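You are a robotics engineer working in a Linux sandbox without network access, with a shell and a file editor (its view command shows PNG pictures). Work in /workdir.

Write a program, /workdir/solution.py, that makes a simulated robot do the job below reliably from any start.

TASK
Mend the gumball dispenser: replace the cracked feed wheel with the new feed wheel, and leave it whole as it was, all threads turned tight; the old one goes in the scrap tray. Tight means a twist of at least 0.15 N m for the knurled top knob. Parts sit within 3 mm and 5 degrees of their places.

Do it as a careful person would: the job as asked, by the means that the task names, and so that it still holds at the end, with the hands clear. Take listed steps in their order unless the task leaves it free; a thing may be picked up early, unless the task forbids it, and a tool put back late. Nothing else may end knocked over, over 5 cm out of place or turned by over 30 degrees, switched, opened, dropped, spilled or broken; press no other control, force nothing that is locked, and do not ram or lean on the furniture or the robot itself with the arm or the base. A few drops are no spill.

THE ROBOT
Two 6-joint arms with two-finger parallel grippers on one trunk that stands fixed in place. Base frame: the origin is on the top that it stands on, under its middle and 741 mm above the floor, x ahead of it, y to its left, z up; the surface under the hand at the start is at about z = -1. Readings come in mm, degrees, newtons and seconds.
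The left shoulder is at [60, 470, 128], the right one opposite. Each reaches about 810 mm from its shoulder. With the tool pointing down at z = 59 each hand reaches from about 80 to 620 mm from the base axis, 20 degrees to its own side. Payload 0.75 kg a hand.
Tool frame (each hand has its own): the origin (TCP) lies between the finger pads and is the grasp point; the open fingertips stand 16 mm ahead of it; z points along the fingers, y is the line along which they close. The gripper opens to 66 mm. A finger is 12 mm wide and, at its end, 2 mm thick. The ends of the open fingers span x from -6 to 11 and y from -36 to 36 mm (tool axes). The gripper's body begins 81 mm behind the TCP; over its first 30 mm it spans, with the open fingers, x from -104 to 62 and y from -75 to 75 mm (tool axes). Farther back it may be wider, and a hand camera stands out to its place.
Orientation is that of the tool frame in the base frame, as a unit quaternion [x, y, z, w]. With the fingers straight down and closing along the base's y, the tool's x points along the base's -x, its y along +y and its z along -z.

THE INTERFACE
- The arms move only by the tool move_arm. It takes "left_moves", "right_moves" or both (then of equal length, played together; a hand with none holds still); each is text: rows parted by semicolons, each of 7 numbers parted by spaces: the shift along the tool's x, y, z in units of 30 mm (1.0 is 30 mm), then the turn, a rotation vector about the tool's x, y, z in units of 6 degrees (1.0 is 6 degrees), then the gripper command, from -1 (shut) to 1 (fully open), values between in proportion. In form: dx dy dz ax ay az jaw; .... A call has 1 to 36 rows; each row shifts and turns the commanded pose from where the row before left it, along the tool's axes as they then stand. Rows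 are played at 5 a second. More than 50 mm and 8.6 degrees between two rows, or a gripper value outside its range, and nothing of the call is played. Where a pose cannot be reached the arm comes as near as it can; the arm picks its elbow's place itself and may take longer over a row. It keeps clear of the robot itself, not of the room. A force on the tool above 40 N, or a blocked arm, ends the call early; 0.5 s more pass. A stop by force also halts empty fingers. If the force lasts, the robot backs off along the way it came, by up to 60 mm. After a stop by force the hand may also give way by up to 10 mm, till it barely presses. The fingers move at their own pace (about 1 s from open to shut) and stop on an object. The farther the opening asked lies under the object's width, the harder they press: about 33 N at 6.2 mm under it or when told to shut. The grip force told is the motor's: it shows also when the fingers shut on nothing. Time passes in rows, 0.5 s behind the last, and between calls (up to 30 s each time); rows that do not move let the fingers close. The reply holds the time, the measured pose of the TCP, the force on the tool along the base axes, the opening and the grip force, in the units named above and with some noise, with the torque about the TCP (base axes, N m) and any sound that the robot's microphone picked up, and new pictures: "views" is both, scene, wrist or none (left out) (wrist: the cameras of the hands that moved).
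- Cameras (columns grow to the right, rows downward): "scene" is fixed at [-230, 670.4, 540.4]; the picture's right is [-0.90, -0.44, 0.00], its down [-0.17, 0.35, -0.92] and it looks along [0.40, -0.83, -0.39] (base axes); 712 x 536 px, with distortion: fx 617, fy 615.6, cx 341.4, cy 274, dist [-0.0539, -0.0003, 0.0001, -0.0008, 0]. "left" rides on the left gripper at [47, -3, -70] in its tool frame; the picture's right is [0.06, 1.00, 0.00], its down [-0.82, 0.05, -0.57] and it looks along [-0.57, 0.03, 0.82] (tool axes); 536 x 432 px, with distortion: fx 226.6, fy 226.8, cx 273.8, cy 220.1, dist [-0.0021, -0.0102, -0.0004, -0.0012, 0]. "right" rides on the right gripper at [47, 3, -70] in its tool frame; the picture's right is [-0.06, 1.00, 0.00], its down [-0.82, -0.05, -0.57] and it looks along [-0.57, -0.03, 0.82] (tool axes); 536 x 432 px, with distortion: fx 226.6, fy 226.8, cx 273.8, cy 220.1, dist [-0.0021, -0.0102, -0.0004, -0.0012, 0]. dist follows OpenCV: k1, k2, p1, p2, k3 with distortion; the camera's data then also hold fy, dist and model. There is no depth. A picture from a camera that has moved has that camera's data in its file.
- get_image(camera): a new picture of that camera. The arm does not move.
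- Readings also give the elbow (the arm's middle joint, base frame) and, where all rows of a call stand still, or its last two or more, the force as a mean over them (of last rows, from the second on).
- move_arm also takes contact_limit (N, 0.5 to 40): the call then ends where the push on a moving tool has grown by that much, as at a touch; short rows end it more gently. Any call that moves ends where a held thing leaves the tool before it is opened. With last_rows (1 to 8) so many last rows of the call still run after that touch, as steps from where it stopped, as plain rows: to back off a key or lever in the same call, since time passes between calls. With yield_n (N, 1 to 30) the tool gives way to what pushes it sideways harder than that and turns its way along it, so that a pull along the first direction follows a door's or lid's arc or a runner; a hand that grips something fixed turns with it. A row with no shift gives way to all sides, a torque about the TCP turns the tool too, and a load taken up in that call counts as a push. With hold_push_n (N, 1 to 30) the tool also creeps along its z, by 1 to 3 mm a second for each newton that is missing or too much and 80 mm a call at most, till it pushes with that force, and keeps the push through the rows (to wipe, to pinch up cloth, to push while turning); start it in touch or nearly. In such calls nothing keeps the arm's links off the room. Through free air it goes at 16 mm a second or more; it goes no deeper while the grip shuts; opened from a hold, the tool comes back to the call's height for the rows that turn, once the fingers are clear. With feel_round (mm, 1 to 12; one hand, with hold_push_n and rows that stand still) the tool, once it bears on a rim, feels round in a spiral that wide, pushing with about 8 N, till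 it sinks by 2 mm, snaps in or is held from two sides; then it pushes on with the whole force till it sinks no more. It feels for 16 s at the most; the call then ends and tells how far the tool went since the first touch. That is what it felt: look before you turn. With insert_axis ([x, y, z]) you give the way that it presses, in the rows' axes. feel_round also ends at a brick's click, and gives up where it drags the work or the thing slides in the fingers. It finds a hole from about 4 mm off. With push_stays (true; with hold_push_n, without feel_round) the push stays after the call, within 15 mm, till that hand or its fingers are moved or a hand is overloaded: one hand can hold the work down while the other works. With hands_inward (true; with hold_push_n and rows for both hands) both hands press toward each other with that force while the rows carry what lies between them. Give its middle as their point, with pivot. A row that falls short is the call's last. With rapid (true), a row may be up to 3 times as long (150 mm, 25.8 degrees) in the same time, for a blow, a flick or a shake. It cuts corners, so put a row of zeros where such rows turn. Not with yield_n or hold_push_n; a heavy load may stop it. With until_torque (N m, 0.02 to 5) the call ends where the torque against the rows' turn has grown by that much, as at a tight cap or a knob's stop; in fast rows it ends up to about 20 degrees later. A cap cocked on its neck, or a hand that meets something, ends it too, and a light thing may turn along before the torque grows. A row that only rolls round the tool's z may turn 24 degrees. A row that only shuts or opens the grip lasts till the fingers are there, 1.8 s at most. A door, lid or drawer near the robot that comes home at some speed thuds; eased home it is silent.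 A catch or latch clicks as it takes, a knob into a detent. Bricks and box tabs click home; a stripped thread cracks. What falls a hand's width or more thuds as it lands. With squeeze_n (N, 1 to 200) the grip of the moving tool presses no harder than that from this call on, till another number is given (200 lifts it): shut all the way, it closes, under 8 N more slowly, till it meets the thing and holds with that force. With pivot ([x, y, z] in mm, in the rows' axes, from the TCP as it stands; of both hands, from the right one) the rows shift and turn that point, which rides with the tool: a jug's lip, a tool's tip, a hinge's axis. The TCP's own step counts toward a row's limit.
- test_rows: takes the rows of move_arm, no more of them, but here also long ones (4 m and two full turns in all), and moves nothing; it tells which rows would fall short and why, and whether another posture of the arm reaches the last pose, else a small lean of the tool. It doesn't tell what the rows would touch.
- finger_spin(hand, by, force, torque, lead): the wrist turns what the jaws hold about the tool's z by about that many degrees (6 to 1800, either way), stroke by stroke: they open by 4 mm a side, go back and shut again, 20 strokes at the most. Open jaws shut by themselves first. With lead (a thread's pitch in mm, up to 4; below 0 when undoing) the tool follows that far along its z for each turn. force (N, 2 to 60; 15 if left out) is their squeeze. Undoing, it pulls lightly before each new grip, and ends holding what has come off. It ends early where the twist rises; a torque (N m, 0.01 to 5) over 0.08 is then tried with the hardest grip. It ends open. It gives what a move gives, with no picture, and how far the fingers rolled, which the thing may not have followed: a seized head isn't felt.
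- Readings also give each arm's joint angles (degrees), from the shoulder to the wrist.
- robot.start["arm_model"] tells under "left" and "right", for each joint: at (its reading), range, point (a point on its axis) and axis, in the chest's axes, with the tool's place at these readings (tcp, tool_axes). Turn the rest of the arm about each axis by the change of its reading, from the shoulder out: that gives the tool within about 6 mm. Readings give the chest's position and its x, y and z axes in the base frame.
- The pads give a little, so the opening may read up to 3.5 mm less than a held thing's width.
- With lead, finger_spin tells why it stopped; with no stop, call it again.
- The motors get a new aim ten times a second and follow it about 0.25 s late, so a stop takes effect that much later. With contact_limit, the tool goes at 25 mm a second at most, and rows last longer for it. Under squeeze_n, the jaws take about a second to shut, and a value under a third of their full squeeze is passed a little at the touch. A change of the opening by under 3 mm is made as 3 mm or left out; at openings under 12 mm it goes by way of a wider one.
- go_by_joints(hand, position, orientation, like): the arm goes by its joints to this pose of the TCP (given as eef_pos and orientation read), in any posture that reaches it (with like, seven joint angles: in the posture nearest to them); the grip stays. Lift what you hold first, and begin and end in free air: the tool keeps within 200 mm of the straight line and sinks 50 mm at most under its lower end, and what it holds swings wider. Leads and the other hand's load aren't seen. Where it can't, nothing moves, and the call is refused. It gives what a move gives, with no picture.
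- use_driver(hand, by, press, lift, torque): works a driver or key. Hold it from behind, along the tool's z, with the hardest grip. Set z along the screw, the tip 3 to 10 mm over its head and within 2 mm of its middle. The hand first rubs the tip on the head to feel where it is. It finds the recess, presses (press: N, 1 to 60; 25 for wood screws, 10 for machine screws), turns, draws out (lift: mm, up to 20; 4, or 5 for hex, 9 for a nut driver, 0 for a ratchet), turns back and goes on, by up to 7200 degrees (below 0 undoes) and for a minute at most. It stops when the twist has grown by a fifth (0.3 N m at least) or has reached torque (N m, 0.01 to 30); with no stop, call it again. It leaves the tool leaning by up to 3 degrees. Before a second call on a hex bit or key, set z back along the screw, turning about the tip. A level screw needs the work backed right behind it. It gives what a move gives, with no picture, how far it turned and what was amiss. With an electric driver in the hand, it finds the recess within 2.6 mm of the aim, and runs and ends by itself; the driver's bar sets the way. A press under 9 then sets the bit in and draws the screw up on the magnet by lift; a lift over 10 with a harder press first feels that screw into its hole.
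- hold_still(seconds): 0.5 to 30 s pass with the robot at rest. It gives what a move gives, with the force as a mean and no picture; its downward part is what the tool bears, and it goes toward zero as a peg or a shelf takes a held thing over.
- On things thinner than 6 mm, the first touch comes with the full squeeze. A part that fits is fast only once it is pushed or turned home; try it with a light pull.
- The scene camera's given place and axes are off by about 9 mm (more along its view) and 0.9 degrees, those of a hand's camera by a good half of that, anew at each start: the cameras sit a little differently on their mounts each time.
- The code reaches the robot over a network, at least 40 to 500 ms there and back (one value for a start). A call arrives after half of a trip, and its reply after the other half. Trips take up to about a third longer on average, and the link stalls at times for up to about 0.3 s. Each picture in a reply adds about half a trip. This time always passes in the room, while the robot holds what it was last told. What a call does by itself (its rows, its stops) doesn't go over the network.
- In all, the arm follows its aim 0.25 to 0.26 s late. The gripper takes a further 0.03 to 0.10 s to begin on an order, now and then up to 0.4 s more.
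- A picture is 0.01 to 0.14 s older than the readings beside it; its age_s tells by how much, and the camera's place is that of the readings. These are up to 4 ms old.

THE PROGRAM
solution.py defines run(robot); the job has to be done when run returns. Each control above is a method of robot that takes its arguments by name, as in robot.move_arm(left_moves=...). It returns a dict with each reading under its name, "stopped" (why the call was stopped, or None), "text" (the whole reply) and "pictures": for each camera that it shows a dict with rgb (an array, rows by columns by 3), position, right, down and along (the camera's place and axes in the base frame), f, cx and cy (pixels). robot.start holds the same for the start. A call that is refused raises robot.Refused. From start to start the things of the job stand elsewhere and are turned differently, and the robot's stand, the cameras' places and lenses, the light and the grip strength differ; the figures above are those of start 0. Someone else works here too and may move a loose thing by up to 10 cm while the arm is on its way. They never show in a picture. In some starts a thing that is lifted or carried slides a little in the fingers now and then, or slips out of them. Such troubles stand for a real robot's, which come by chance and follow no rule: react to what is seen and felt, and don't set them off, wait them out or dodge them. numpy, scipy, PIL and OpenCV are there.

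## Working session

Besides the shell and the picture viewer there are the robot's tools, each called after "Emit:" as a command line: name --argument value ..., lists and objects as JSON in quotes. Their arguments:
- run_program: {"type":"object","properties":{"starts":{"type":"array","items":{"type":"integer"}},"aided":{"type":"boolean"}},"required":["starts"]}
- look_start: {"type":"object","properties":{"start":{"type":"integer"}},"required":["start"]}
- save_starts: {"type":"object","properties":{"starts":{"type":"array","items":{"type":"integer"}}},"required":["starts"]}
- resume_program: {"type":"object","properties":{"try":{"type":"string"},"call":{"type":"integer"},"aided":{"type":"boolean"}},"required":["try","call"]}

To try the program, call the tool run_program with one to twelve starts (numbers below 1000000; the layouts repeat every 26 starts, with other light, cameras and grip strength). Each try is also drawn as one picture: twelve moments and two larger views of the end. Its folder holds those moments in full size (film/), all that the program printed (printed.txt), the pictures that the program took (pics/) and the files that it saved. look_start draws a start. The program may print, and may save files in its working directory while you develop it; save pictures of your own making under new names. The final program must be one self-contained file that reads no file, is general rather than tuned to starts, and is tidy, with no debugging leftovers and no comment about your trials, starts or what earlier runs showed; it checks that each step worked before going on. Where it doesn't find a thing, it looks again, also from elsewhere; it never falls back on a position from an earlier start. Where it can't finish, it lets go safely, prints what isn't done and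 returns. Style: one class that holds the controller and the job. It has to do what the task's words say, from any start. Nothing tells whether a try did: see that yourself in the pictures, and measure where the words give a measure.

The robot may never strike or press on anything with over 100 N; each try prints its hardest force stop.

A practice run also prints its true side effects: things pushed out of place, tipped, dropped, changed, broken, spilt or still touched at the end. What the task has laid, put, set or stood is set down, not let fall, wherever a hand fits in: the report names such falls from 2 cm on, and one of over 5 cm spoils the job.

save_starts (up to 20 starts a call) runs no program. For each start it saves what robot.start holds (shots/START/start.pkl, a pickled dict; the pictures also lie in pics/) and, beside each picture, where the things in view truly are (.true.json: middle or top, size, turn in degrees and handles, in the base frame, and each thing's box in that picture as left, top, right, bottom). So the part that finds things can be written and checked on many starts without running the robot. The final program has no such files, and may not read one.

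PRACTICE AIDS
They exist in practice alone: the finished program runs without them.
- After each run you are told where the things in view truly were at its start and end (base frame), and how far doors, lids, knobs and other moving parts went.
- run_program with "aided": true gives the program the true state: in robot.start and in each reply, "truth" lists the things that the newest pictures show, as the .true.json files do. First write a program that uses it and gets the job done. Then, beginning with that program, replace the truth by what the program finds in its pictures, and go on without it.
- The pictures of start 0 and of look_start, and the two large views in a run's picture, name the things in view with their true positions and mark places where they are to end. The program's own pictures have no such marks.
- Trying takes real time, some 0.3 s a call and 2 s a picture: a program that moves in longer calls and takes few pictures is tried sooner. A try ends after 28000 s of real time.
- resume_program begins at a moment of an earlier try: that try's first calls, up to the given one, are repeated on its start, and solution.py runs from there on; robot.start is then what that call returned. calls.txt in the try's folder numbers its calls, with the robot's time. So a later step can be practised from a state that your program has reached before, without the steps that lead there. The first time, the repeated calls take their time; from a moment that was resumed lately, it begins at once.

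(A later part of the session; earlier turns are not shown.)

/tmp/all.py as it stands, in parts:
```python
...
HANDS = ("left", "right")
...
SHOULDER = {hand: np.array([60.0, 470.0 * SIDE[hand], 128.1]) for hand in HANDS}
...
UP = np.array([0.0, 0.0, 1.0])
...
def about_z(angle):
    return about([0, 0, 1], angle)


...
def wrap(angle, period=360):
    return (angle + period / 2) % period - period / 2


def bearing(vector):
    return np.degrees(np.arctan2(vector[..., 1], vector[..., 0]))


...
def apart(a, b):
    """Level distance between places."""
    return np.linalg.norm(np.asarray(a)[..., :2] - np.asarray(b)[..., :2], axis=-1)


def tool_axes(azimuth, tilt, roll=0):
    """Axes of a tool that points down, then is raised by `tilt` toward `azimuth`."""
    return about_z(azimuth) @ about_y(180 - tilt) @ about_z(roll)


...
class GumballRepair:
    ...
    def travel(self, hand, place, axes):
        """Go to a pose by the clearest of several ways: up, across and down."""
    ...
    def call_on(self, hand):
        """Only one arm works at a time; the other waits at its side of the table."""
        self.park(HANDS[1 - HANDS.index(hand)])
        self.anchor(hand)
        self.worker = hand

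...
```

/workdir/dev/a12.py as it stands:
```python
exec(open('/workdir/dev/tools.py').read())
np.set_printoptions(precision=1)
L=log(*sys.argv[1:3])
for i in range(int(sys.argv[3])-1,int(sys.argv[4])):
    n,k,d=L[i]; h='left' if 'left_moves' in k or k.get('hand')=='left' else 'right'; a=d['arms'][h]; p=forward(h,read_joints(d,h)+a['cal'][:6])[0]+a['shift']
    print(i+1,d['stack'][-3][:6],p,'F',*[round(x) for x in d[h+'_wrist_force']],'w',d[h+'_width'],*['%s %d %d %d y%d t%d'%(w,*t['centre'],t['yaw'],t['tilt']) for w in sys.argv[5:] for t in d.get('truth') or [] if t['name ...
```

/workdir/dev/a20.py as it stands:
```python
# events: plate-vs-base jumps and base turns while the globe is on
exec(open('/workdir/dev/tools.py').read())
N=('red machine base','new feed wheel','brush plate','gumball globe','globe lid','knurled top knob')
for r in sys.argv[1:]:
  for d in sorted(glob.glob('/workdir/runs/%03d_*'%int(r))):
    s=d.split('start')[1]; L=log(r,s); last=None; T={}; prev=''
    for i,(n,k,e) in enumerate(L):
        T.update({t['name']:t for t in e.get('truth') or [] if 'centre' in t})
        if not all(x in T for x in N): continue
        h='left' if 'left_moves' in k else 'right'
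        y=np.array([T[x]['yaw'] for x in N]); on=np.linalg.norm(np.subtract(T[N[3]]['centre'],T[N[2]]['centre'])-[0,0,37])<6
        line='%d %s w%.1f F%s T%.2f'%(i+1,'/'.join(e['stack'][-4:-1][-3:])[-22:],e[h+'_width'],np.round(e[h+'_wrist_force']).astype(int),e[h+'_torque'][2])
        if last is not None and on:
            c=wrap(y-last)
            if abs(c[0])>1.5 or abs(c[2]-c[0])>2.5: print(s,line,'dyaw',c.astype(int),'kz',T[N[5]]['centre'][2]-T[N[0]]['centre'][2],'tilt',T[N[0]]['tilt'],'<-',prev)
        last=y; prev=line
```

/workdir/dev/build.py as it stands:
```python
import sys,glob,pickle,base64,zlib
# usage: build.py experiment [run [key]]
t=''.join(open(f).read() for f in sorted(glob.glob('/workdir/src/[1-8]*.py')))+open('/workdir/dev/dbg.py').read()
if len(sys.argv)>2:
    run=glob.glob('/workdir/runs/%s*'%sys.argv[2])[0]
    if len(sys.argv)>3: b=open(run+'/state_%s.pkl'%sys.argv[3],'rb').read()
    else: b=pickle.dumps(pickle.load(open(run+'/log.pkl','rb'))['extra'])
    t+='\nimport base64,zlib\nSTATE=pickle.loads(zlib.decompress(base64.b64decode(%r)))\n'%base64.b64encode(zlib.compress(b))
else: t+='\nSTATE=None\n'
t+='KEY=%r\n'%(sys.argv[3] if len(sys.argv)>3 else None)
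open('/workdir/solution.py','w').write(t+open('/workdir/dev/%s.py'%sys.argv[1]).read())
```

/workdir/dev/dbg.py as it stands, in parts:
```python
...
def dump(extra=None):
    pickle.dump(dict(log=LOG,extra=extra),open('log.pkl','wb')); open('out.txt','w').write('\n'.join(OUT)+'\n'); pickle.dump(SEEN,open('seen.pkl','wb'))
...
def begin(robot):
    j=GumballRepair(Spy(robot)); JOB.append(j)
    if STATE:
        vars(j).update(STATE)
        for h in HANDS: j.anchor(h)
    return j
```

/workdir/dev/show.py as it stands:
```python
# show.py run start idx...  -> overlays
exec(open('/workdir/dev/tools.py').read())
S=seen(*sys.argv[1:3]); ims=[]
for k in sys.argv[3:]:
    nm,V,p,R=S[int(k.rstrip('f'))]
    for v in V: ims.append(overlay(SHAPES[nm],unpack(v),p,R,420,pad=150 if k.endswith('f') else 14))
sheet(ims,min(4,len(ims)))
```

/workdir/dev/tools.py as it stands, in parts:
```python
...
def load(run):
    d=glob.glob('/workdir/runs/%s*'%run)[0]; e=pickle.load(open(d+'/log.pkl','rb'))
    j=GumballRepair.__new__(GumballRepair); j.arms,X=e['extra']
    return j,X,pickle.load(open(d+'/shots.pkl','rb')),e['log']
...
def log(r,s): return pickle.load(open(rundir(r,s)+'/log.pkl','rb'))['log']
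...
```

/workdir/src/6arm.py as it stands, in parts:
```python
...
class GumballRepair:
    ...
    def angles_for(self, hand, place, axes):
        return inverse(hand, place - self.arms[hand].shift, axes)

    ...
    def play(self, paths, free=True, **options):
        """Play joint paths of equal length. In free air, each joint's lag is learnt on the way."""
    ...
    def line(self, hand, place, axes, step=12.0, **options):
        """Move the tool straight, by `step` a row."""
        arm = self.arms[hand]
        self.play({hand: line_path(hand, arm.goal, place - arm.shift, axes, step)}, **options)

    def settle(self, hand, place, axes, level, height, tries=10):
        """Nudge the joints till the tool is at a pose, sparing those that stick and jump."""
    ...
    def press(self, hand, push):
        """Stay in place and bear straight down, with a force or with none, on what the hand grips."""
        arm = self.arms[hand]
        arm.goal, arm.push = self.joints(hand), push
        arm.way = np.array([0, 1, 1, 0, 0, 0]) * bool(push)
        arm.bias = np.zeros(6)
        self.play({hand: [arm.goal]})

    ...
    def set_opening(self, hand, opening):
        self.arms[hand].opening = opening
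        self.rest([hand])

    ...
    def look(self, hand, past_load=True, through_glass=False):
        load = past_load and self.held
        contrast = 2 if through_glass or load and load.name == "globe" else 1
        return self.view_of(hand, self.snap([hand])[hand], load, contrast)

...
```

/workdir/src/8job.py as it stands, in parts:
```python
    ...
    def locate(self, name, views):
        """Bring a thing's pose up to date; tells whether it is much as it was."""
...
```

```bash
cd /workdir && python3 dev/sum.py 33 | cut -c1-170 | grep -v SEARCH; python3 dev/a20.py 33 | cut -c1-200
```

```text
520 t1221 n674 wheel+1 plate+2 gap 6.71 7.51 1.29 | 6 10 3 5 3 5 5 3 3 2 3 7 1 10 21 7 36 40
547 t3228 n1794 wheel+0 plate+2 gap 6.26 6.91 0.66 6.15 6.70 -0.12 6.28 6.88 0.73 | 1 6 8 1 5 4 3 8 2 6 2 5 6 -4 18 20 26 31  3 3 6 2 5 2 1 3 8 5 6 15 17 18 22 29 32 3 3 
     MOVED 1035 globe lid [371. -15.  15.] [299. -17.  15.] 0
     MOVED 1036 globe lid [299. -17.  15.] [274. -17.  15.] 0
574 t3639 n2342 wheel-9 plate+110 gap 6.24 6.72 0.62 6.32 | -48 5 4 4 4 7 5 5 16 20 17 17 23 28 32
     [524] .....XX play Mishap('the arm stopped short: stopped in row 8 (right hand): the held thing left the tool; the commanded pose 
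     [778] ....XX play Mishap('the arm stopped short: stopped in row 12 (right hand): the held thing left the tool; the commanded pose 
     [1318] ..XX put_on Mishap('the knob did not go down to its seat')
     [1525] ..XX put_on Mishap('the knob did not go down to its seat')
     [1729] ..XX put_on Mishap('the knob did not go down to its seat')
     [1925] ..XX put_on Mishap('the knob did not go down to its seat')
     [2105] ..XX put_on Mishap('the knob did not go down to its seat')
     [2116] ..XX put_down Mishap('the knob found no footing')
     [2319] ..XX put_on Mishap('the knob did not go down to its seat')
     MOVED 1140 brush plate [284. -82.  98.] [285. -81. 109.] 8
     MOVED 1141 brush plate [285. -81. 109.] [285. -80.  98.] 0
601 t2266 n1210 wheel+1 plate+3 gap 5.91 6.40 0.23 6.03 6.61 0.67 | -45 4 4 4 2 4 4 14 -2 19 22 25 30 35 -65 3 -3 4 2 6 5 5 9 5 15 16 15 21 27 28
628 t1535 n738 wheel+0 plate-1 gap 6.30 6.74 0.25 | -62 0 5 1 5 6 -2 2 8 7 14 22 25 29 29
     [357] ..XX put_on Mishap('the new wheel is not in line with the outlet')
655 t1233 n660 wheel+6 plate-2 gap 6.98 6.80 0.61 | 3 1 7 6 7 3 5 9 4 7 11 11 13 26 23 25 30
682 t1480 n754 wheel-1 plate-3 gap 5.92 6.60 0.85 | -42 2 5 2 2 -3 -2 0 14 22 23 32 35
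     [417] ..XX put_on Mishap('the plate is not in line with the outlet')
     [587] ...XX play Mishap('the arm stopped short: stopped in row 12 (left hand): the held thing left the tool; the commanded pose is
709 t1320 n697 wheel+1 plate+1 gap 7.06 6.68 1.53 | -48 5 4 2 3 2 4 3 17 17 19 27 24 33 37
     [395] ..XX put_on Mishap('the plate is not in line with the outlet')
736 t1292 n707 wheel-4 plate+0 gap 6.24 6.63 0.25 | 4 4 4 4 5 4 7 12 10 13 15 21 22 22 28 31
763 t2902 n1519 wheel+1 plate+4 gap 7.10 6.57 0.59 6.71 6.55 0.74 6.72 | 5 4 5 7 4 2 7 5 6 3 -4 13 19 21 24 29 29  5 7 4 5 8 6 3 5 3 7 1 14 21 23 25 27 28
     [149] ...XX play Mishap('the arm stopped short: stopped in row 6 (right hand): the held thing left the tool; the commanded pose is
     [1376] ....XX play Mishap('the arm stopped short: stopped in row 6 (right hand): the held thing left the tool; the commanded pose 
     [1404] .XX search Mishap('the knob is nowhere to be seen')
     [1432] .XX search Mishap('the knob is nowhere to be seen')
     [1460] .XX search Mishap('the knob is nowhere to be seen')
     [1488] .XX search Mishap('the knob is nowhere to be seen')
     [1516] .XX search Mishap('the knob is nowhere to be seen')
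     MOVED 1375 knurled top knob [ -74. -341.    6.] [ -67. -342.    1.] 180
790 t2942 n1491 wheel-1 plate+2 gap 6.72 6.64 0.94 6.32 | -48 5 1 8 4 6 4 14 2 20 21 20 25 28 34
     [464] .....XX play Mishap('the arm stopped short: stopped in row 5 (left hand): the held thing left the tool; the commanded pose i
     [583] ...XX check_knob Mishap('the knob does not show on the rod')
     [884] ....XX play Mishap('the arm stopped short: stopped in row 5 (left hand): the held thing left the tool; the commanded pose is
     [1191] ...XX play Mishap('the arm stopped short: stopped in row 9 (left hand): the held thing left the tool; the commanded pose is
     [1316] ...XX check_knob Mishap('the knob does not show on the rod')
     [1343] .XX search Mishap('the knob is nowhere to be seen')
     [1371] .XX search Mishap('the knob is nowhere to be seen')
     [1399] .XX search Mishap('the knob is nowhere to be seen')
     [1427] .XX search Mishap('the knob is nowhere to be seen')
     [1470] ..XX take Mishap('the knob does not show in the fingers')
     MOVED 574 knurled top knob [ 132. -116.    8.] [ 129. -112.    4.] 0
     MOVED 1307 knurled top knob [ 244. -230.   21.] [ 155. -236.    9.] 90
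817 t1377 n666 wheel-2 plate+0 gap 6.87 6.54 0.52 |  7 6 5 4 7 1 7 1 10 11 15 23 19 23 26 33
547 540 lower/line/play w27.7 F[1 9 4] T-0.01 dyaw [ 0 -1 -3  0  1 -1] kz 122.0 tilt 0 <- 539 lower/line/play w27.6 F[0 1 3] T0.03
547 1112 lower/line/play w27.5 F[1 8 1] T-0.02 dyaw [-1 -2 -5 -1  1  1] kz 121.0 tilt 1 <- 1111 lower/line/play w27.5 F[ 0 10  4] T0.02
547 1200 tighten/wind/roll w26.6 F[-1  2 11] T0.05 dyaw [  0  -6  27   0   0 -10] kz 115.0 tilt 0 <- 1199 tighten/wind/roll w26.6 F[ 0  6 17] T0.08
574 503 lower/line/play w23.6 F[ 3  4 14] T0.02 dyaw [ 0 -3  6  0  0  0] kz -105.0 tilt 0 <- 502 lower/line/play w23.6 F[ 4  5 12] T0.05
574 1105 lower/line/play w49.3 F[ 1  2 15] T-0.17 dyaw [0 2 3 0 0 0] kz -105.0 tilt 0 <- 1104 lower/line/play w49.0 F[ 0  3 13] T-0.22
574 1142 lower/line/play w24.8 F[3 5 4] T0.03 dyaw [ 0 -2 80  0  0  0] kz -105.0 tilt 0 <- 1141 lower/line/play w24.8 F[4 7 7] T0.02
601 581 elease_knob/press/play w26.5 F[-1  1 -1] T-0.04 dyaw [ 0 -4 16  0  0 -1] kz 118.0 tilt 0 <- 580 tighten/wind/roll w26.5 F[ 4  1 17] T0.02
736 682 tighten/wind/roll w26.7 F[3 4 9] T0.22 dyaw [-2 -2 -2 -2 -1 -3] kz 115.0 tilt 0 <- 681 tighten/wind/roll w26.7 F[1 5 9] T0.21
763 568 lower/line/play w23.5 F[ 3 11  6] T-0.01 dyaw [  0   5 -24   0   0   0] kz -105.0 tilt 0 <- 567 lower/line/play w23.5 F[ 2 10  4] T-0.02
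763 1169 lower/line/play w27.8 F[ 3 10  4] T-0.04 dyaw [1 2 4 0 0 1] kz 121.0 tilt 0 <- 1168 lower/line/play w27.8 F[ 2 12  5] T0.01
```

```bash
cd /workdir && for d in runs/033_*; do echo "${d##*start} $(grep skew $d/out.txt | sed -E 's/^\[[0-9]+\] (\.*)skew (new )?(.)[a-z]* /\1\3/; s/ true /|/; s/\.00//' | xargs)"; done
```

```text
520 ..w-0.26|0 ..p0.64|1 p3.03|2 p3.29|2 p2.80|2
547 ..w-1.09|-1 ..p0.47|0 p-7.91|-3 p-1.80|-3 p-3.83|-3 ..w0.99|0 ..p0.80|0 p21.28|23 p22|23.00 p21.80|23 ..w1.02|0 ..p1.84|1 p1.09|2 p2.99|2 p1.54|2
574 ..w-0.32|0 ..p-0.50|1 p-173.82|7 p7.94|7 p6.15|7 ..w0.05|0 ..p-1.21|1
601 ..w-0.22|-1 ..p2.11|1 p17.59|18 p17.14|18 p16.74|18 ..w1.54|1 ..p1.20|1 p2.95|3 p4.49|3 p1.27|3
628 ..w-3.08|-3 ..w-0.45|-1 ..p-1.73|1 p-0.92|-1 p-0.60|-1 p-11.99|-1
655 ..w-0.07|0 ..p-0.36|1 p-4.05|-2 p-1.96|-2 p-1.37|-2
682 ..w0.46|0 ..p-3.27|-2 ..p-1.71|-1 p174.79|-3 p-2.30|-3 p-1.99|-3
709 ..w0.36|1 ..p-3.02|-3 ..p0.26|1 p-1.60|1 p-0.21|1 p0.19|1
736 ..w-0.81|0 ..p1.76|1 p-0.74|0 p0.20|0 p-0.71|0
763 ..w-0.11|0 ..p0.96|1 p-24.19|-24 p-23.40|-24 p153.40|-24 ..w0.44|0 ..p0.46|1 p4.03|4 p5.73|4 p5.67|4
790 ..w-0.32|0 ..p1.68|2 p2.93|3 p3.93|3 p3.81|3 ..w-1.05|-1 ..p1.94|2
817 ..w-0.72|-1 ..p-0.93|0 p-0.39|0 p-1.25|0 p-1.89|0
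```

```bash
cd /workdir
cat > dev/e13.py <<'EOF'
def poke(j,h,n,amp=3.5,rolls=(0,60,-60)):
    N=['red machine base',('new' if 'new wheel' in j.stack else 'cracked')+' feed wheel','brush plate']
    def Y(): return np.array([TRUTH[x]['yaw'] for x in N]),np.array([TRUTH[x]['centre'] for x in N])
    P=j.things['base'].place+232*UP; az=bearing(P-SHOULDER[h]); ev=[]
    j.call_on(h); j.travel(h,P+70*UP,tool_axes(az,0)); j.locate('base',[j.look(h)]); P=j.things['base'].place+232*UP
    j.set_opening(h,30); j.line(h,P,tool_axes(az,0)); j.look(h)
    y0,c0=last=Y()
    for roll in rolls:
        A=tool_axes(az,0,roll); j.set_opening(h,30); j.roll(h,roll); P=j.things['base'].place+232*UP-2*A[:,0]; j.settle(h,P,A,level=.7,height=2); j.set_opening(h,9)
        for k in range(n):
            j.line(h,P+A[:,1]*amp*(-1)**k,A,free=False); y,c=Y(); d=wrap(y-last[0]); d=d[1:]-d[0]
            if abs(d).max()>1.5 or TRUTH[N[2]]['tilt']>2: ev.append('%d/%d w%+d p%+d t%d'%(roll,k,*d,TRUTH[N[2]]['tilt']))
            last=y,c
        j.line(h,P,A,free=False)
    j.set_opening(h,30); j.line(h,P+70*UP,A); j.set_opening(h,66); y,c=Y()
    print('poke',wrap(y0[1:]-y0[0],120),(c0[1:,:2]-c0[0,:2]).ravel(),'->',wrap(y[1:]-y[0],120),(c[1:,:2]-c[0,:2]).ravel(),'base',c[0,:2]-c0[0,:2],ev)
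def run(robot):
    j=begin(robot)
    try:
        h=min(HANDS,key=lambda e:apart(j.things['base'].place,SHOULDER[e])); poke(j,h,30)
    except Exception: print(traceback.format_exc()[-900:])
    finally: dump()
EOF
grep STATE runs/033_start763/out.txt | xargs; grep STATE runs/033_start655/out.txt | xargs; python3 dev/build.py e13 033_start655 plate_aside
```

```text
[26] === STATE unscrew t 53.70 [108] === STATE knob_aside t 228.70 [137] === STATE lid_aside t 275.80 [181] === STATE lid_aside t 365.80 [214] === STATE globe_aside t 434.60 [245] === STATE plate_aside t 495.80 [283] === STATE cracked_tray t 585.40 [332] === STATE new_seat t 680.40 [414] === STATE plate_seat t 804.90 [460] === STATE globe_seat t 906.00 [502] === STATE lid_seat t 994.60 [575] === STATE knob_seat t 1091.00 [615] === STATE tighten t 1163.60 [714] === STATE unscrew t 1335.00 [790] === STATE knob_aside t 1474.50 [820] === STATE lid_aside t 1525.80 [850] === STATE globe_aside t 1583.00 [881] === STATE plate_aside t 1642.90 [918] === STATE new_seat t 1729.90 [1003] === STATE plate_seat t 1854.60 [1049] === STATE globe_seat t 1952.60 [1094] === STATE lid_seat t 2042.30 [1143] === STATE knob_seat t 2115.50 [1182] === STATE tighten t 2187.60 [1286] === STATE unscrew t 2362.20 [1362] === STATE knob_aside t 2502.20 [1519] === STATE end t 2902.20
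[26] === STATE unscrew t 55.00 [111] === STATE knob_aside t 232.80 [140] === STATE lid_aside t 278.50 [171] === STATE globe_aside t 347.50 [203] === STATE plate_aside t 423.50 [237] === STATE cracked_tray t 487.20 [281] === STATE new_seat t 581.10 [362] === STATE plate_seat t 701.10 [406] === STATE globe_seat t 782.50 [451] === STATE lid_seat t 862.00 [496] === STATE knob_seat t 947.40 [546] === STATE tighten t 1038.40 [660] === STATE end t 1233.30
```

Emit:
resume_program --try "033_start655" --call 203 --aided true

```text
start 655: the program ran to its end; ended at 428 s after 5 calls; force stops 0; side effects: none; picture: runs/034_start655/film.png
truly, at the start (base frame, mm): red machine base middle [306.0, -23.0, 109.0], turned -24.0 degrees; new feed wheel middle [90.0, -284.0, 9.0], turned -130.0 degrees; brush plate middle [307.0, -21.0, 99.0], turned -24.0 degrees; gumball globe middle [307.0, -21.0, 136.0], turned -24.0 degrees; globe lid middle [307.0, -21.0, 199.0], turned -24.0 degrees; knurled top knob middle [307.0, -21.0, 223.0], turned -24.0 degrees; cracked feed wheel middle [307.0, -21.0, 97.0], turned -24.0 degrees; leaflet middle [494.0, -444.0, 127.0], turned -99.0 degrees; scrap tray middle [61.0, 179.0, 8.0], turned -110.0 degrees; gumball refill jar middle [481.0, 346.0, 59.0], turned -86.0 degrees
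truly, at the end (base frame, mm): red machine base middle [306.0, -23.0, 109.0], turned -24.0 degrees; new feed wheel middle [90.0, -284.0, 9.0], turned -130.0 degrees; brush plate middle [307.0, -21.0, 99.0], turned -24.0 degrees; gumball globe middle [538.0, -67.0, 48.0], turned -54.0 degrees; globe lid middle [283.0, 323.0, 9.0], turned 105.0 degrees; knurled top knob middle [262.0, -322.0, 3.0], turned -141.0 degrees; cracked feed wheel middle [307.0, -21.0, 97.0], turned -24.0 degrees; gumball refill jar middle [481.0, 346.0, 59.0], turned -86.0 degrees; leaflet middle [494.0, -444.0, 127.0], turned -99.0 degrees
Traceback (most recent call last):
  File "solution.py", line 1700, in run
    h=min(HANDS,key=lambda e:apart(j.things['base'].place,SHOULDER[e])); poke(j,h,30)
                                                                         ~~~~^^^^^^^^
  File "solution.py", line 1685, in poke
    j.call_on(h); j.travel(h,P+70*UP,tool_axes(az,0)); j.locate('base',[j.look(h)]); P=j.things['base'].place+232*UP
                  ~~~~~~~~^^^^^^^^^^^^^^^^^^^^^^^^^^^
  File "solution.py", line 1625, in w
    try: r=f(j,*a,**k)
           ~^^^^^^^^^^
  File "solution.py", line 1064, in travel
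    raise Mishap("there is no clear way for the arm")
<run_path>.Mishap: there is no clear way for the arm
```

```bash
cd /workdir && python3 dev/build.py e13 033_start655 globe_seat
```

```text
(no output)
```

Emit:
resume_program --try "033_start655" --call 406 --aided true

```text
start 655: the program ran to its end; ended at 787 s after 5 calls; force stops 0; side effects: none; picture: runs/035_start655/film.png
truly, at the start (base frame, mm): red machine base middle [306.0, -23.0, 109.0], turned -24.0 degrees; new feed wheel middle [90.0, -284.0, 9.0], turned -130.0 degrees; brush plate middle [307.0, -21.0, 99.0], turned -24.0 degrees; gumball globe middle [307.0, -21.0, 136.0], turned -24.0 degrees; globe lid middle [307.0, -21.0, 199.0], turned -24.0 degrees; knurled top knob middle [307.0, -21.0, 223.0], turned -24.0 degrees; cracked feed wheel middle [307.0, -21.0, 97.0], turned -24.0 degrees; leaflet middle [494.0, -444.0, 127.0], turned -99.0 degrees; scrap tray middle [61.0, 179.0, 8.0], turned -110.0 degrees; gumball refill jar middle [481.0, 346.0, 59.0], turned -86.0 degrees
truly, at the end (base frame, mm): red machine base middle [306.0, -23.0, 109.0], turned -24.0 degrees; new feed wheel middle [307.0, -20.0, 97.0], turned -24.0 degrees; brush plate middle [308.0, -19.0, 99.0], turned -23.0 degrees; gumball globe middle [538.0, -67.0, 48.0], turned -54.0 degrees; globe lid middle [283.0, 323.0, 9.0], turned 105.0 degrees; cracked feed wheel middle [62.0, 180.0, 13.0], turned 150.0 degrees; scrap tray middle [61.0, 179.0, 8.0], turned -110.0 degrees; gumball refill jar middle [481.0, 346.0, 59.0], turned -86.0 degrees
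Traceback (most recent call last):
  File "solution.py", line 1700, in run
    h=min(HANDS,key=lambda e:apart(j.things['base'].place,SHOULDER[e])); poke(j,h,30)
                                                                         ~~~~^^^^^^^^
  File "solution.py", line 1685, in poke
    j.call_on(h); j.travel(h,P+70*UP,tool_axes(az,0)); j.locate('base',[j.look(h)]); P=j.things['base'].place+232*UP
                  ~~~~~~~~^^^^^^^^^^^^^^^^^^^^^^^^^^^
  File "solution.py", line 1625, in w
    try: r=f(j,*a,**k)
           ~^^^^^^^^^^
  File "solution.py", line 1064, in travel
    raise Mishap("there is no clear way for the arm")
<run_path>.Mishap: there is no clear way for the arm
```

```bash
cd /workdir && sed -i 's/j.travel(h,P+70\*UP,tool_axes(az,0))/j.travel(h,*j.backed_off(h,P,tool_axes(az,0),60))/; s/j.line(h,P+70\*UP,A)/j.line(h,*j.backed_off(h,P,A,50))/' dev/e13.py; python3 dev/build.py e13 033_start763 plate_aside; ls runs/033_start763/*.pkl | xargs -n1 basename | xargs; grep STATE runs/033_start736/out.txt | xargs
```

```text
log.pkl seen.pkl state_cracked_tray.pkl state_end.pkl state_globe_aside.pkl state_globe_seat.pkl state_knob_aside.pkl state_knob_seat.pkl state_lid_aside.pkl state_lid_seat.pkl state_new_seat.pkl state_plate_aside.pkl state_plate_seat.pkl state_tighten.pkl state_unscrew.pkl
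[26] === STATE unscrew t 52.90 [106] === STATE knob_aside t 223.20 [140] === STATE lid_aside t 287.90 [177] === STATE globe_aside t 356.20 [214] === STATE plate_aside t 434.10 [253] === STATE cracked_tray t 511.10 [303] === STATE new_seat t 606.60 [389] === STATE plate_seat t 736.80 [461] === STATE globe_seat t 841.00 [505] === STATE lid_seat t 929.90 [560] === STATE knob_seat t 1016.30 [603] === STATE tighten t 1102.10 [707] === STATE end t 1292.30
```

```bash
cd /workdir && python3 dev/build.py e13 033_start736 plate_aside
```

```text
(no output)
```

Emit:
resume_program --try "033_start736" --call 214 --aided true

```text
start 736: the program ran to its end; ended at 561 s after 128 calls; force stops 0; side effects: none; picture: runs/036_start736/film.png
truly, at the start (base frame, mm): red machine base middle [159.0, -49.0, 109.0], turned -76.0 degrees; new feed wheel middle [8.0, -195.0, 10.0], turned -47.0 degrees; brush plate middle [161.0, -49.0, 100.0], turned -76.0 degrees; gumball globe middle [161.0, -49.0, 137.0], turned -76.0 degrees; globe lid middle [161.0, -49.0, 200.0], turned -76.0 degrees; knurled top knob middle [161.0, -49.0, 224.0], turned -76.0 degrees; cracked feed wheel middle [161.0, -49.0, 98.0], turned -76.0 degrees; scrap tray top [55.0, 176.0, -1.0], turned 1.0 degrees; leaflet middle [355.0, -444.0, 128.0], turned -101.0 degrees; scrap tray middle [55.0, 176.0, 9.0], turned -89.0 degrees; gumball refill jar middle [444.0, 346.0, 60.0], turned -91.0 degrees
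truly, at the end (base frame, mm): red machine base middle [159.0, -49.0, 109.0], turned -76.0 degrees; new feed wheel middle [8.0, -195.0, 10.0], turned -47.0 degrees; brush plate middle [161.0, -47.0, 100.0], turned -76.0 degrees; gumball globe middle [432.0, 128.0, 49.0], turned -76.0 degrees; globe lid middle [432.0, -38.0, 10.0], turned -101.0 degrees; cracked feed wheel middle [161.0, -48.0, 98.0], turned -76.0 degrees; scrap tray top [55.0, 176.0, -1.0], turned 1.0 degrees; gumball refill jar middle [444.0, 346.0, 60.0], turned -91.0 degrees; scrap tray middle [55.0, 176.0, 9.0], turned -89.0 degrees
poke [0. 0.] [2. 0. 2. 0.] -> [0. 0.] [2. 1. 2. 2.] base [0. 0.] []
```

```bash
cd /workdir && python3 dev/a12.py 36 736 14 24 base plate cracked; python3 dev/build.py e13 033_start736 globe_seat
```

```text
14 set_op [154.2 -47.3 226. ] F 3 13 5 w 29.4 base 159 -49 109 y-76 t0 plate 161 -49 100 y-76 t0 cracked 161 -49 98 y-76 t0
15 poke [154.3 -47.1 226.1] F 2 13 5 w 29.4 base 159 -49 109 y-76 t0 plate 161 -49 100 y-76 t0 cracked 161 -49 98 y-76 t0
16 settle [156.4 -47.6 227.4] F 2 12 4 w 29.4 base 159 -49 109 y-76 t0 plate 161 -49 100 y-76 t0 cracked 161 -49 98 y-76 t0
17 settle [156.5 -47.7 227.8] F 2 13 6 w 29.4 base 159 -49 109 y-76 t0 plate 161 -49 100 y-76 t0 cracked 161 -49 98 y-76 t0
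18 settle [156.9 -48.2 227.2] F 3 11 3 w 29.4 base 159 -49 109 y-76 t0 plate 161 -49 100 y-76 t0 cracked 161 -49 98 y-76 t0
19 settle [157.  -48.5 230. ] F -3 -12 -5 w 29.4 base 159 -49 109 y-76 t0 plate 161 -49 100 y-76 t0 cracked 161 -49 98 y-76 t0
20 settle [156.2 -48.3 230.8] F -1 -7 -2 w 29.4 base 159 -49 109 y-76 t0 plate 161 -49 100 y-76 t0 cracked 161 -49 98 y-76 t0
21 settle [156.5 -46.3 225.5] F -1 2 4 w 29.4 base 159 -49 109 y-76 t0 plate 161 -49 100 y-76 t0 cracked 161 -49 98 y-76 t0
22 set_op [156.6 -46.  224.7] F 0 3 6 w 9.2 base 159 -49 109 y-76 t0 plate 161 -49 100 y-76 t0 cracked 161 -49 98 y-76 t0
23 line [154.9 -46.9 225. ] F -1 -8 -4 w 9.2 base 159 -49 109 y-76 t0 plate 161 -49 100 y-76 t0 cracked 161 -49 98 y-76 t0
24 line [158.3 -47.4 226.5] F -3 -10 -7 w 9.2 base 159 -49 109 y-76 t0 plate 161 -49 100 y-76 t0 cracked 161 -49 98 y-76 t0
```

Emit:
resume_program --try "033_start736" --call 461 --aided true

```text
start 736: the program ran to its end; ended at 953 s after 121 calls; force stops 0; side effects: none; picture: runs/037_start736/film.png
truly, at the start (base frame, mm): red machine base middle [159.0, -49.0, 109.0], turned -76.0 degrees; new feed wheel middle [8.0, -195.0, 10.0], turned -47.0 degrees; brush plate middle [161.0, -49.0, 100.0], turned -76.0 degrees; gumball globe middle [161.0, -49.0, 137.0], turned -76.0 degrees; globe lid middle [161.0, -49.0, 200.0], turned -76.0 degrees; knurled top knob middle [161.0, -49.0, 224.0], turned -76.0 degrees; cracked feed wheel middle [161.0, -49.0, 98.0], turned -76.0 degrees; scrap tray top [55.0, 176.0, -1.0], turned 1.0 degrees; leaflet middle [355.0, -444.0, 128.0], turned -101.0 degrees; scrap tray middle [55.0, 176.0, 9.0], turned -89.0 degrees; gumball refill jar middle [444.0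, 346.0, 60.0], turned -91.0 degrees
truly, at the end (base frame, mm): red machine base middle [157.0, -48.0, 109.0], turned -78.0 degrees; new feed wheel middle [159.0, -48.0, 98.0], turned 44.0 degrees; brush plate middle [159.0, -47.0, 100.0], turned -70.0 degrees; gumball globe middle [432.0, 128.0, 49.0], turned -76.0 degrees; globe lid middle [432.0, -38.0, 10.0], turned -101.0 degrees; cracked feed wheel middle [54.0, 176.0, 14.0], turned -143.0 degrees; scrap tray top [55.0, 176.0, -1.0], turned 1.0 degrees; gumball refill jar middle [444.0, 346.0, 60.0], turned -91.0 degrees; scrap tray middle [55.0, 176.0, 9.0], turned -89.0 degrees
poke [1. 1.] [3. 1. 3. 2.] -> [2. 8.] [2. 0. 2. 1.] base [0. 0.] ['-60/11 w+1 p+7 t0']
```

```bash
cd /workdir && python3 - <<'EOF'
t=open('/workdir/dev/e13.py').read()
t=t.replace("j.line(h,P+A[:,1]*amp*(-1)**k,A,free=False)","j.play({h:[j.angles_for(h,P+A[:,1]*amp*s,A) for s in (1,1,-1,-1)*2]},free=False)").replace("amp=3.5","amp=5").replace("ev.append('%d/%d w%+d p%+d t%d'%(roll,k,*d,TRUTH[N[2]]['tilt']))","ev.append('%d/%d r%+d:w%+d p%+d t%d'%(roll,k,wrap(last[0][2]-last[0][1],120),*d,TRUTH[N[2]]['tilt']))")
open('/workdir/dev/e13.py','w').write(t)
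EOF
python3 dev/build.py e13 033_start736 plate_aside
```

```text
(no output)
```

Emit:
resume_program --try "033_start736" --call 214 --aided true

```text
start 736: the program ran to its end; ended at 693 s after 133 calls; force stops 0; side effects: none; picture: runs/038_start736/film.png
truly, at the start (base frame, mm): red machine base middle [159.0, -49.0, 109.0], turned -76.0 degrees; new feed wheel middle [8.0, -195.0, 10.0], turned -47.0 degrees; brush plate middle [161.0, -49.0, 100.0], turned -76.0 degrees; gumball globe middle [161.0, -49.0, 137.0], turned -76.0 degrees; globe lid middle [161.0, -49.0, 200.0], turned -76.0 degrees; knurled top knob middle [161.0, -49.0, 224.0], turned -76.0 degrees; cracked feed wheel middle [161.0, -49.0, 98.0], turned -76.0 degrees; scrap tray top [55.0, 176.0, -1.0], turned 1.0 degrees; leaflet middle [355.0, -444.0, 128.0], turned -101.0 degrees; scrap tray middle [55.0, 176.0, 9.0], turned -89.0 degrees; gumball refill jar middle [444.0, 346.0, 60.0], turned -91.0 degrees
truly, at the end (base frame, mm): red machine base middle [159.0, -50.0, 109.0], turned -76.0 degrees; new feed wheel middle [8.0, -195.0, 10.0], turned -47.0 degrees; brush plate middle [159.0, -50.0, 100.0], turned -77.0 degrees; gumball globe middle [432.0, 128.0, 49.0], turned -76.0 degrees; globe lid middle [432.0, -38.0, 10.0], turned -101.0 degrees; cracked feed wheel middle [160.0, -49.0, 98.0], turned -76.0 degrees; scrap tray top [55.0, 176.0, -1.0], turned 1.0 degrees; gumball refill jar middle [444.0, 346.0, 60.0], turned -91.0 degrees; scrap tray middle [55.0, 176.0, 9.0], turned -89.0 degrees
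poke [0. 0.] [2. 0. 2. 0.] -> [ 0. -1.] [1. 1. 0. 0.] base [ 0. -1.] []
```

```bash
cd /workdir && python3 dev/build.py e13 033_start736 globe_seat
```

```text
(no output)
```

Emit:
resume_program --try "033_start736" --call 461 --aided true

```text
start 736: the program ran to its end; ended at 1090 s after 134 calls; force stops 0; side effects: none; picture: runs/039_start736/film.png
truly, at the start (base frame, mm): red machine base middle [159.0, -49.0, 109.0], turned -76.0 degrees; new feed wheel middle [8.0, -195.0, 10.0], turned -47.0 degrees; brush plate middle [161.0, -49.0, 100.0], turned -76.0 degrees; gumball globe middle [161.0, -49.0, 137.0], turned -76.0 degrees; globe lid middle [161.0, -49.0, 200.0], turned -76.0 degrees; knurled top knob middle [161.0, -49.0, 224.0], turned -76.0 degrees; cracked feed wheel middle [161.0, -49.0, 98.0], turned -76.0 degrees; scrap tray top [55.0, 176.0, -1.0], turned 1.0 degrees; leaflet middle [355.0, -444.0, 128.0], turned -101.0 degrees; scrap tray middle [55.0, 176.0, 9.0], turned -89.0 degrees; gumball refill jar middle [444.0, 346.0, 60.0], turned -91.0 degrees
truly, at the end (base frame, mm): red machine base middle [158.0, -47.0, 109.0], turned -78.0 degrees; new feed wheel middle [160.0, -46.0, 98.0], turned 36.0 degrees; brush plate middle [161.0, -45.0, 100.0], turned -85.0 degrees; gumball globe middle [432.0, 128.0, 49.0], turned -76.0 degrees; globe lid middle [432.0, -38.0, 10.0], turned -101.0 degrees; knurled top knob middle [261.0, 294.0, 4.0], turned 38.0 degrees; cracked feed wheel middle [54.0, 176.0, 14.0], turned -143.0 degrees; scrap tray top [55.0, 176.0, -1.0], turned 1.0 degrees; gumball refill jar middle [444.0, 346.0, 60.0], turned -91.0 degrees; scrap tray middle [55.0, 176.0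, 9.0], turned -89.0 degrees
poke [1. 1.] [3. 1. 3. 2.] -> [-6. -7.] [2. 1. 3. 2.] base [1. 1.] ['0/15 r+0:w+0 p-9 t0', '0/18 r-9:w-7 p+0 t0']
```

```bash
cd /workdir && cat > dev/a25.py <<'EOF'
exec(open('/workdir/dev/tools.py').read())
import os
N=('red machine base','new feed wheel','brush plate'); A=[]
for d in sorted(glob.glob('/workdir/runs/0[1-3]*')):
    r,s=d.split('/')[-1].split('_start')
    if not 18<=int(r)<=33 or not os.path.exists(d+'/log.pkl'): continue
    L=log(r,s); T={}; cur=None
    for i,(n,k,e) in enumerate(L):
        T.update({t['name']:t for t in e.get('truth') or [] if 'centre' in t})
        if not all(x in T for x in N): continue
        y=np.array([T[x]['yaw'] for x in N]); c=np.array([T[x]['centre'] for x in N],float)
        h='left' if 'left_moves' in k else 'right'
        on=apart(c[2],c[0])<8 and apart(c[1],c[0])<8 and c[2,2]-c[0,2]<5
        low=e[h+'_eef_pos'][2]<140 and apart(np.array(e[h+'_eef_pos']),c[0])<30
        if on and cur is None and 'let_go' in e['stack'] and 'snap' in e['stack']: cur=[]; A.append((r+'/'+s,cur))
        elif cur is not None and (not on or low): cur=None
        if cur is not None: cur.append((i+1,e['stack'],y,c,T[N[0]]['tilt'],e['time']))
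pickle.dump(A,open('/tmp/asm.pkl','wb'))
EOF
python3 dev/a25.py; cat > dev/a26.py <<'EOF'
exec(open('/workdir/dev/tools.py').read())
A=pickle.load(open('/tmp/asm.pkl','rb'))
def offs(y,c):
    ax=c[0]+about_z(y[0])@[0,2.5,0]; return np.array([apart(c[1],ax),apart(c[2],c[1]),apart(c[2],ax)])
E=[];NE=[];E0=[];N0=[]
for nm,H in A:
    if len(H)<100: continue
    ev=None
    for a,b in zip(H,H[1:]):
        d=wrap(b[2]-a[2]); d=d[1:]-d[0]
        if abs(d).max()>3.5 or b[3][2,2]-a[3][2,2]>2: ev=a,b,d; break
    if ev: print(nm,ev[1][0],'start',offs(*H[0][2:4]).round(1),'before',offs(*ev[0][2:4]).round(1),'rel',wrap(ev[0][2][1:]-ev[0][2][0]),'d',ev[2],'base move',(ev[1][3]-ev[0][3])[0]); E.append(offs(*ev[0][2:4])); E0.append(offs(*H[0][2:4]))
    else: NE.append(np.mean([offs(*x[2:4]) for x in H[30:]],0)); N0.append(offs(*H[0][2:4]))
print(len(E),np.mean(E0,0),np.mean(E,0),len(NE),np.mean(N0,0),np.mean(NE,0))
EOF
python3 dev/a26.py
```

```text
020/0 708 start [0.3 1.  0.7] before [1.  1.  1.2] rel [-118.    2.] d [ 7. -2.] base move [0. 0. 0.]
020/28 898 start [0.9 1.  1.5] before [0.3 1.  0.9] rel [122.   2.] d [ 1. -8.] base move [0. 0. 0.]
023/14 616 start [1.1 1.4 2.5] before [1.1 1.  2. ] rel [1. 1.] d [-5. -7.] base move [0. 0. 0.]
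026/19 614 start [0.7 1.  1.5] before [0.7 0.  0.7] rel [121.   0.] d [1. 7.] base move [0. 0. 0.]
028/104 651 start [1.3 1.  1.6] before [1.  1.  1.2] rel [121.   0.] d [2. 4.] base move [0. 0. 0.]
028/321 443 start [0.3 1.  1. ] before [0.3 1.  1. ] rel [120.   2.] d [ 1. -5.] base move [0. 0. 0.]
030/216 516 start [0.7 1.  0.6] before [0.7 0.  0.7] rel [3. 3.] d [-2. 10.] base move [0. 0. 0.]
031/245 442 start [0.8 0.  0.8] before [0.8 0.  0.8] rel [-1. -1.] d [  2. -10.] base move [0. 0. 0.]
033/547 1112 start [1.5 1.  2.5] before [1.5 1.  2.5] rel [-120.    0.] d [-1. -4.] base move [3. 2. 1.]
033/574 503 start [0.8 1.4 1.9] before [0.8 1.4 1.9] rel [121.   1.] d [-3.  6.] base move [0. 0. 0.]
033/574 1141 start [1.1 1.  0.8] before [0.3 1.4 1.4] rel [122.   4.] d [-9. 26.] base move [0. 0. 0.]
033/601 581 start [0.8 1.4 1.8] before [1.8 1.4 1.7] rel [2. 1.] d [-4. 16.] base move [0. 0. 0.]
033/655 533 start [0.7 1.4 2. ] before [0.3 1.4 1.6] rel [0. 0.] d [ 6. -1.] base move [0. 0. 0.]
033/736 620 start [0.7 1.  1.6] before [0.8 1.  0.7] rel [120.   1.] d [-4. -1.] base move [0. 0. 0.]
033/763 568 start [0.3 2.  2. ] before [0.3 2.  2. ] rel [120.   1.] d [  5. -24.] base move [0. 0. 0.]
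15 [0.8  1.11 1.52] [0.77 0.98 1.35] 53 [0.78 1.05 1.33] [0.81 0.92 1.24]
```

```bash
cd /workdir
awk -F'[][]' '($2>=540 && $2<=583)||($2>=1275 && $2<=1310)' runs/033_start790/out.txt | cut -c1-170; python3 dev/a12.py 33 790 564 574 knob base;  python3 dev/a12.py 33 790 1297 1307 knob base
```

```text
[544] ....match#69 knob 1 d [-0.4  0.2 -0.5] yaw 0.00 s 0.57
[546] ....match#70 knob 2 d [-0.2  0.1 -0.2] yaw 0.00 s 0.59
[555] ..gauge#71 [ 3.7 -0.2 20. ] d [-0.3 -0.2 -0.3] [ 0.   0.2 -0. ] lean 0.59 s 0.77 w 27.40
[561] ...match#72 lid 2 d [ 0.2  1.  -0.1] yaw -0.00 s 0.81
[563] ..gauge#73 [ 3.5  0.  22.8] d [-0.2  0.2  2.8] [-0.3 -1.2  0. ] lean 0.87 s 0.63 w 27.40
[567] ..gauge#74 [ 0.6 -0.3 26.2] d [-2.9 -0.4  3.4] [ 0.9 -4.4 -0.1] lean 4.84 s 0.68 w 27.40
[573] ..lower -0.15 6 side 1.82 lag 2.89 [-0.4  2.9  6.8  0.1] F (4 7 10 11 -5) end [-0.8  0.  -0.1]
[574] ...   !! move_arm (heard: thud) None
[578] ..match#75 capped lid 1 d [0.5 0.  1. ] yaw -0.00 s 0.91
[583] ....match#76 capped lid 2 d [ 0.2 -0.1  0.3] yaw -0.00 s 0.90
[583] ...match#77 knob 2 d [  2.8   6.  -12.5] yaw 0.00 s 0.12
[583] ...XX check_knob Mishap('the knob does not show on the rod')
[583] CLEAR knob
[583]    truth (base [240. -18. 109.] -87 0) (knob [ 129. -112.    4.] -14 0)
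[1276] ....match#157 knob 2 d [-0.2  0.  -0.6] yaw -0.00 s 0.61
[1284] ..gauge#158 [ 4.1 -0.1 19.5] d [ 0.2 -0.4 -0.4] [ 0.1  0.5 -0. ] lean 0.35 s 0.80 w 27.70
[1290] ...match#159 lid 2 d [ 1.2  0.7 -0.5] yaw -0.00 s 0.80
[1292] ..gauge#160 [ 4.1 -0.1 19.4] d [-0.  -0.  -0.1] [ 0.3 -0.4 -0.1] lean 0.25 s 0.66 w 27.70
[1299] ..gauge#161 [ 1.6 -0.2 22. ] d [-2.5 -0.   2.6] [-0.4 -3.9  0.1] lean 3.47 s 0.69 w 27.70
[1306] ..lower 0.77 7 side 1.73 lag 8.46 [ 5.1  7.  10.5  0.7] F (5 6 9 11 -8) end [-0.1 -0.4  1.5]
[1307] ...   !! move_arm (heard: thud) None
564 line [239.7 -16.7 260.6] F -4 -11 -8 w 27.4 knob 241 -19 245 y72 t1 base 240 -18 109 y-87 t0
565 settle [239.9 -14.7 260.5] F -5 -13 -9 w 27.4 knob 242 -18 245 y72 t1 base 240 -18 109 y-87 t0
566 settle [241.1 -14.2 258.8] F 1 3 4 w 27.4 knob 243 -17 243 y72 t1 base 240 -18 109 y-87 t0
567 snap [241.1 -14.1 258.6] F 0 4 5 w 27.4 knob 243 -17 243 y72 t1 base 240 -18 109 y-87 t0
568 line [239.5 -15.8 255.6] F -5 -13 -9 w 27.4 knob 241 -20 240 y72 t5 base 240 -18 109 y-87 t0
569 line [240.1 -15.2 254.5] F 4 10 4 w 27.4 knob 241 -19 239 y72 t5 base 240 -18 109 y-87 t0
570 line [240.2 -14.8 247.6] F 6 13 7 w 27.4 knob 241 -19 233 y72 t5 base 240 -18 109 y-87 t0
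571 line [240.1 -15.  247.4] F 6 15 10 w 27.4 knob 241 -19 232 y72 t5 base 240 -18 109 y-87 t0
572 line [240.  -15.5 247.7] F 6 14 11 w 27.4 knob 241 -19 232 y72 t4 base 240 -18 109 y-87 t0
573 press [239.5 -16.  247.8] F -4 -6 -5 w 27.4 knob 241 -20 233 y72 t5 base 240 -18 109 y-87 t0
574 set_op [240.3 -16.  247.8] F -1 -1 -1 w 42.5 knob 132 -116 8 y-6 t20 base 240 -18 109 y-87 t0
1297 settle [242.5 -13.8 256.3] F 3 8 4 w 27.7 knob 244 -17 244 y162 t0 base 240 -18 109 y-87 t0
1298 settle [241.5 -14.5 255.5] F 0 2 0 w 27.7 knob 243 -18 243 y162 t1 base 240 -18 109 y-87 t0
1299 snap [241.5 -14.5 255.5] F 2 4 2 w 27.7 knob 243 -18 243 y162 t1 base 240 -18 109 y-87 t0
1300 line [240.8 -17.4 256.5] F -5 -14 -8 w 27.7 knob 242 -21 244 y162 t3 base 240 -18 109 y-87 t0
1301 line [240.7 -16.3 256.8] F 3 9 6 w 27.7 knob 242 -20 245 y162 t3 base 240 -18 109 y-87 t0
1302 line [240.6 -15.8 251.6] F 4 11 5 w 27.7 knob 242 -20 240 y162 t3 base 240 -18 109 y-87 t0
1303 line [241.2 -15.9 246.4] F 6 13 6 w 27.7 knob 242 -20 234 y162 t3 base 240 -18 109 y-87 t0
1304 line [241.6 -15.9 244.7] F 5 12 9 w 27.7 knob 243 -20 232 y162 t3 base 240 -18 109 y-87 t0
1305 line [241.5 -16.1 244.7] F 5 12 11 w 27.7 knob 243 -20 232 y162 t2 base 240 -18 109 y-87 t0
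1306 press [241.4 -16.3 245.4] F -4 -11 -8 w 27.7 knob 243 -20 233 y162 t3 base 240 -18 109 y-87 t0
1307 set_op [241.  -16.1 245.4] F -2 -4 -2 w 41.8 knob 244 -230 21 y52 t90 base 240 -18 109 y-87 t0
```

```bash
cd /workdir && python3 dev/show.py 33 790 71 73 74 72 158 160 161
```

```text
(no output)
```

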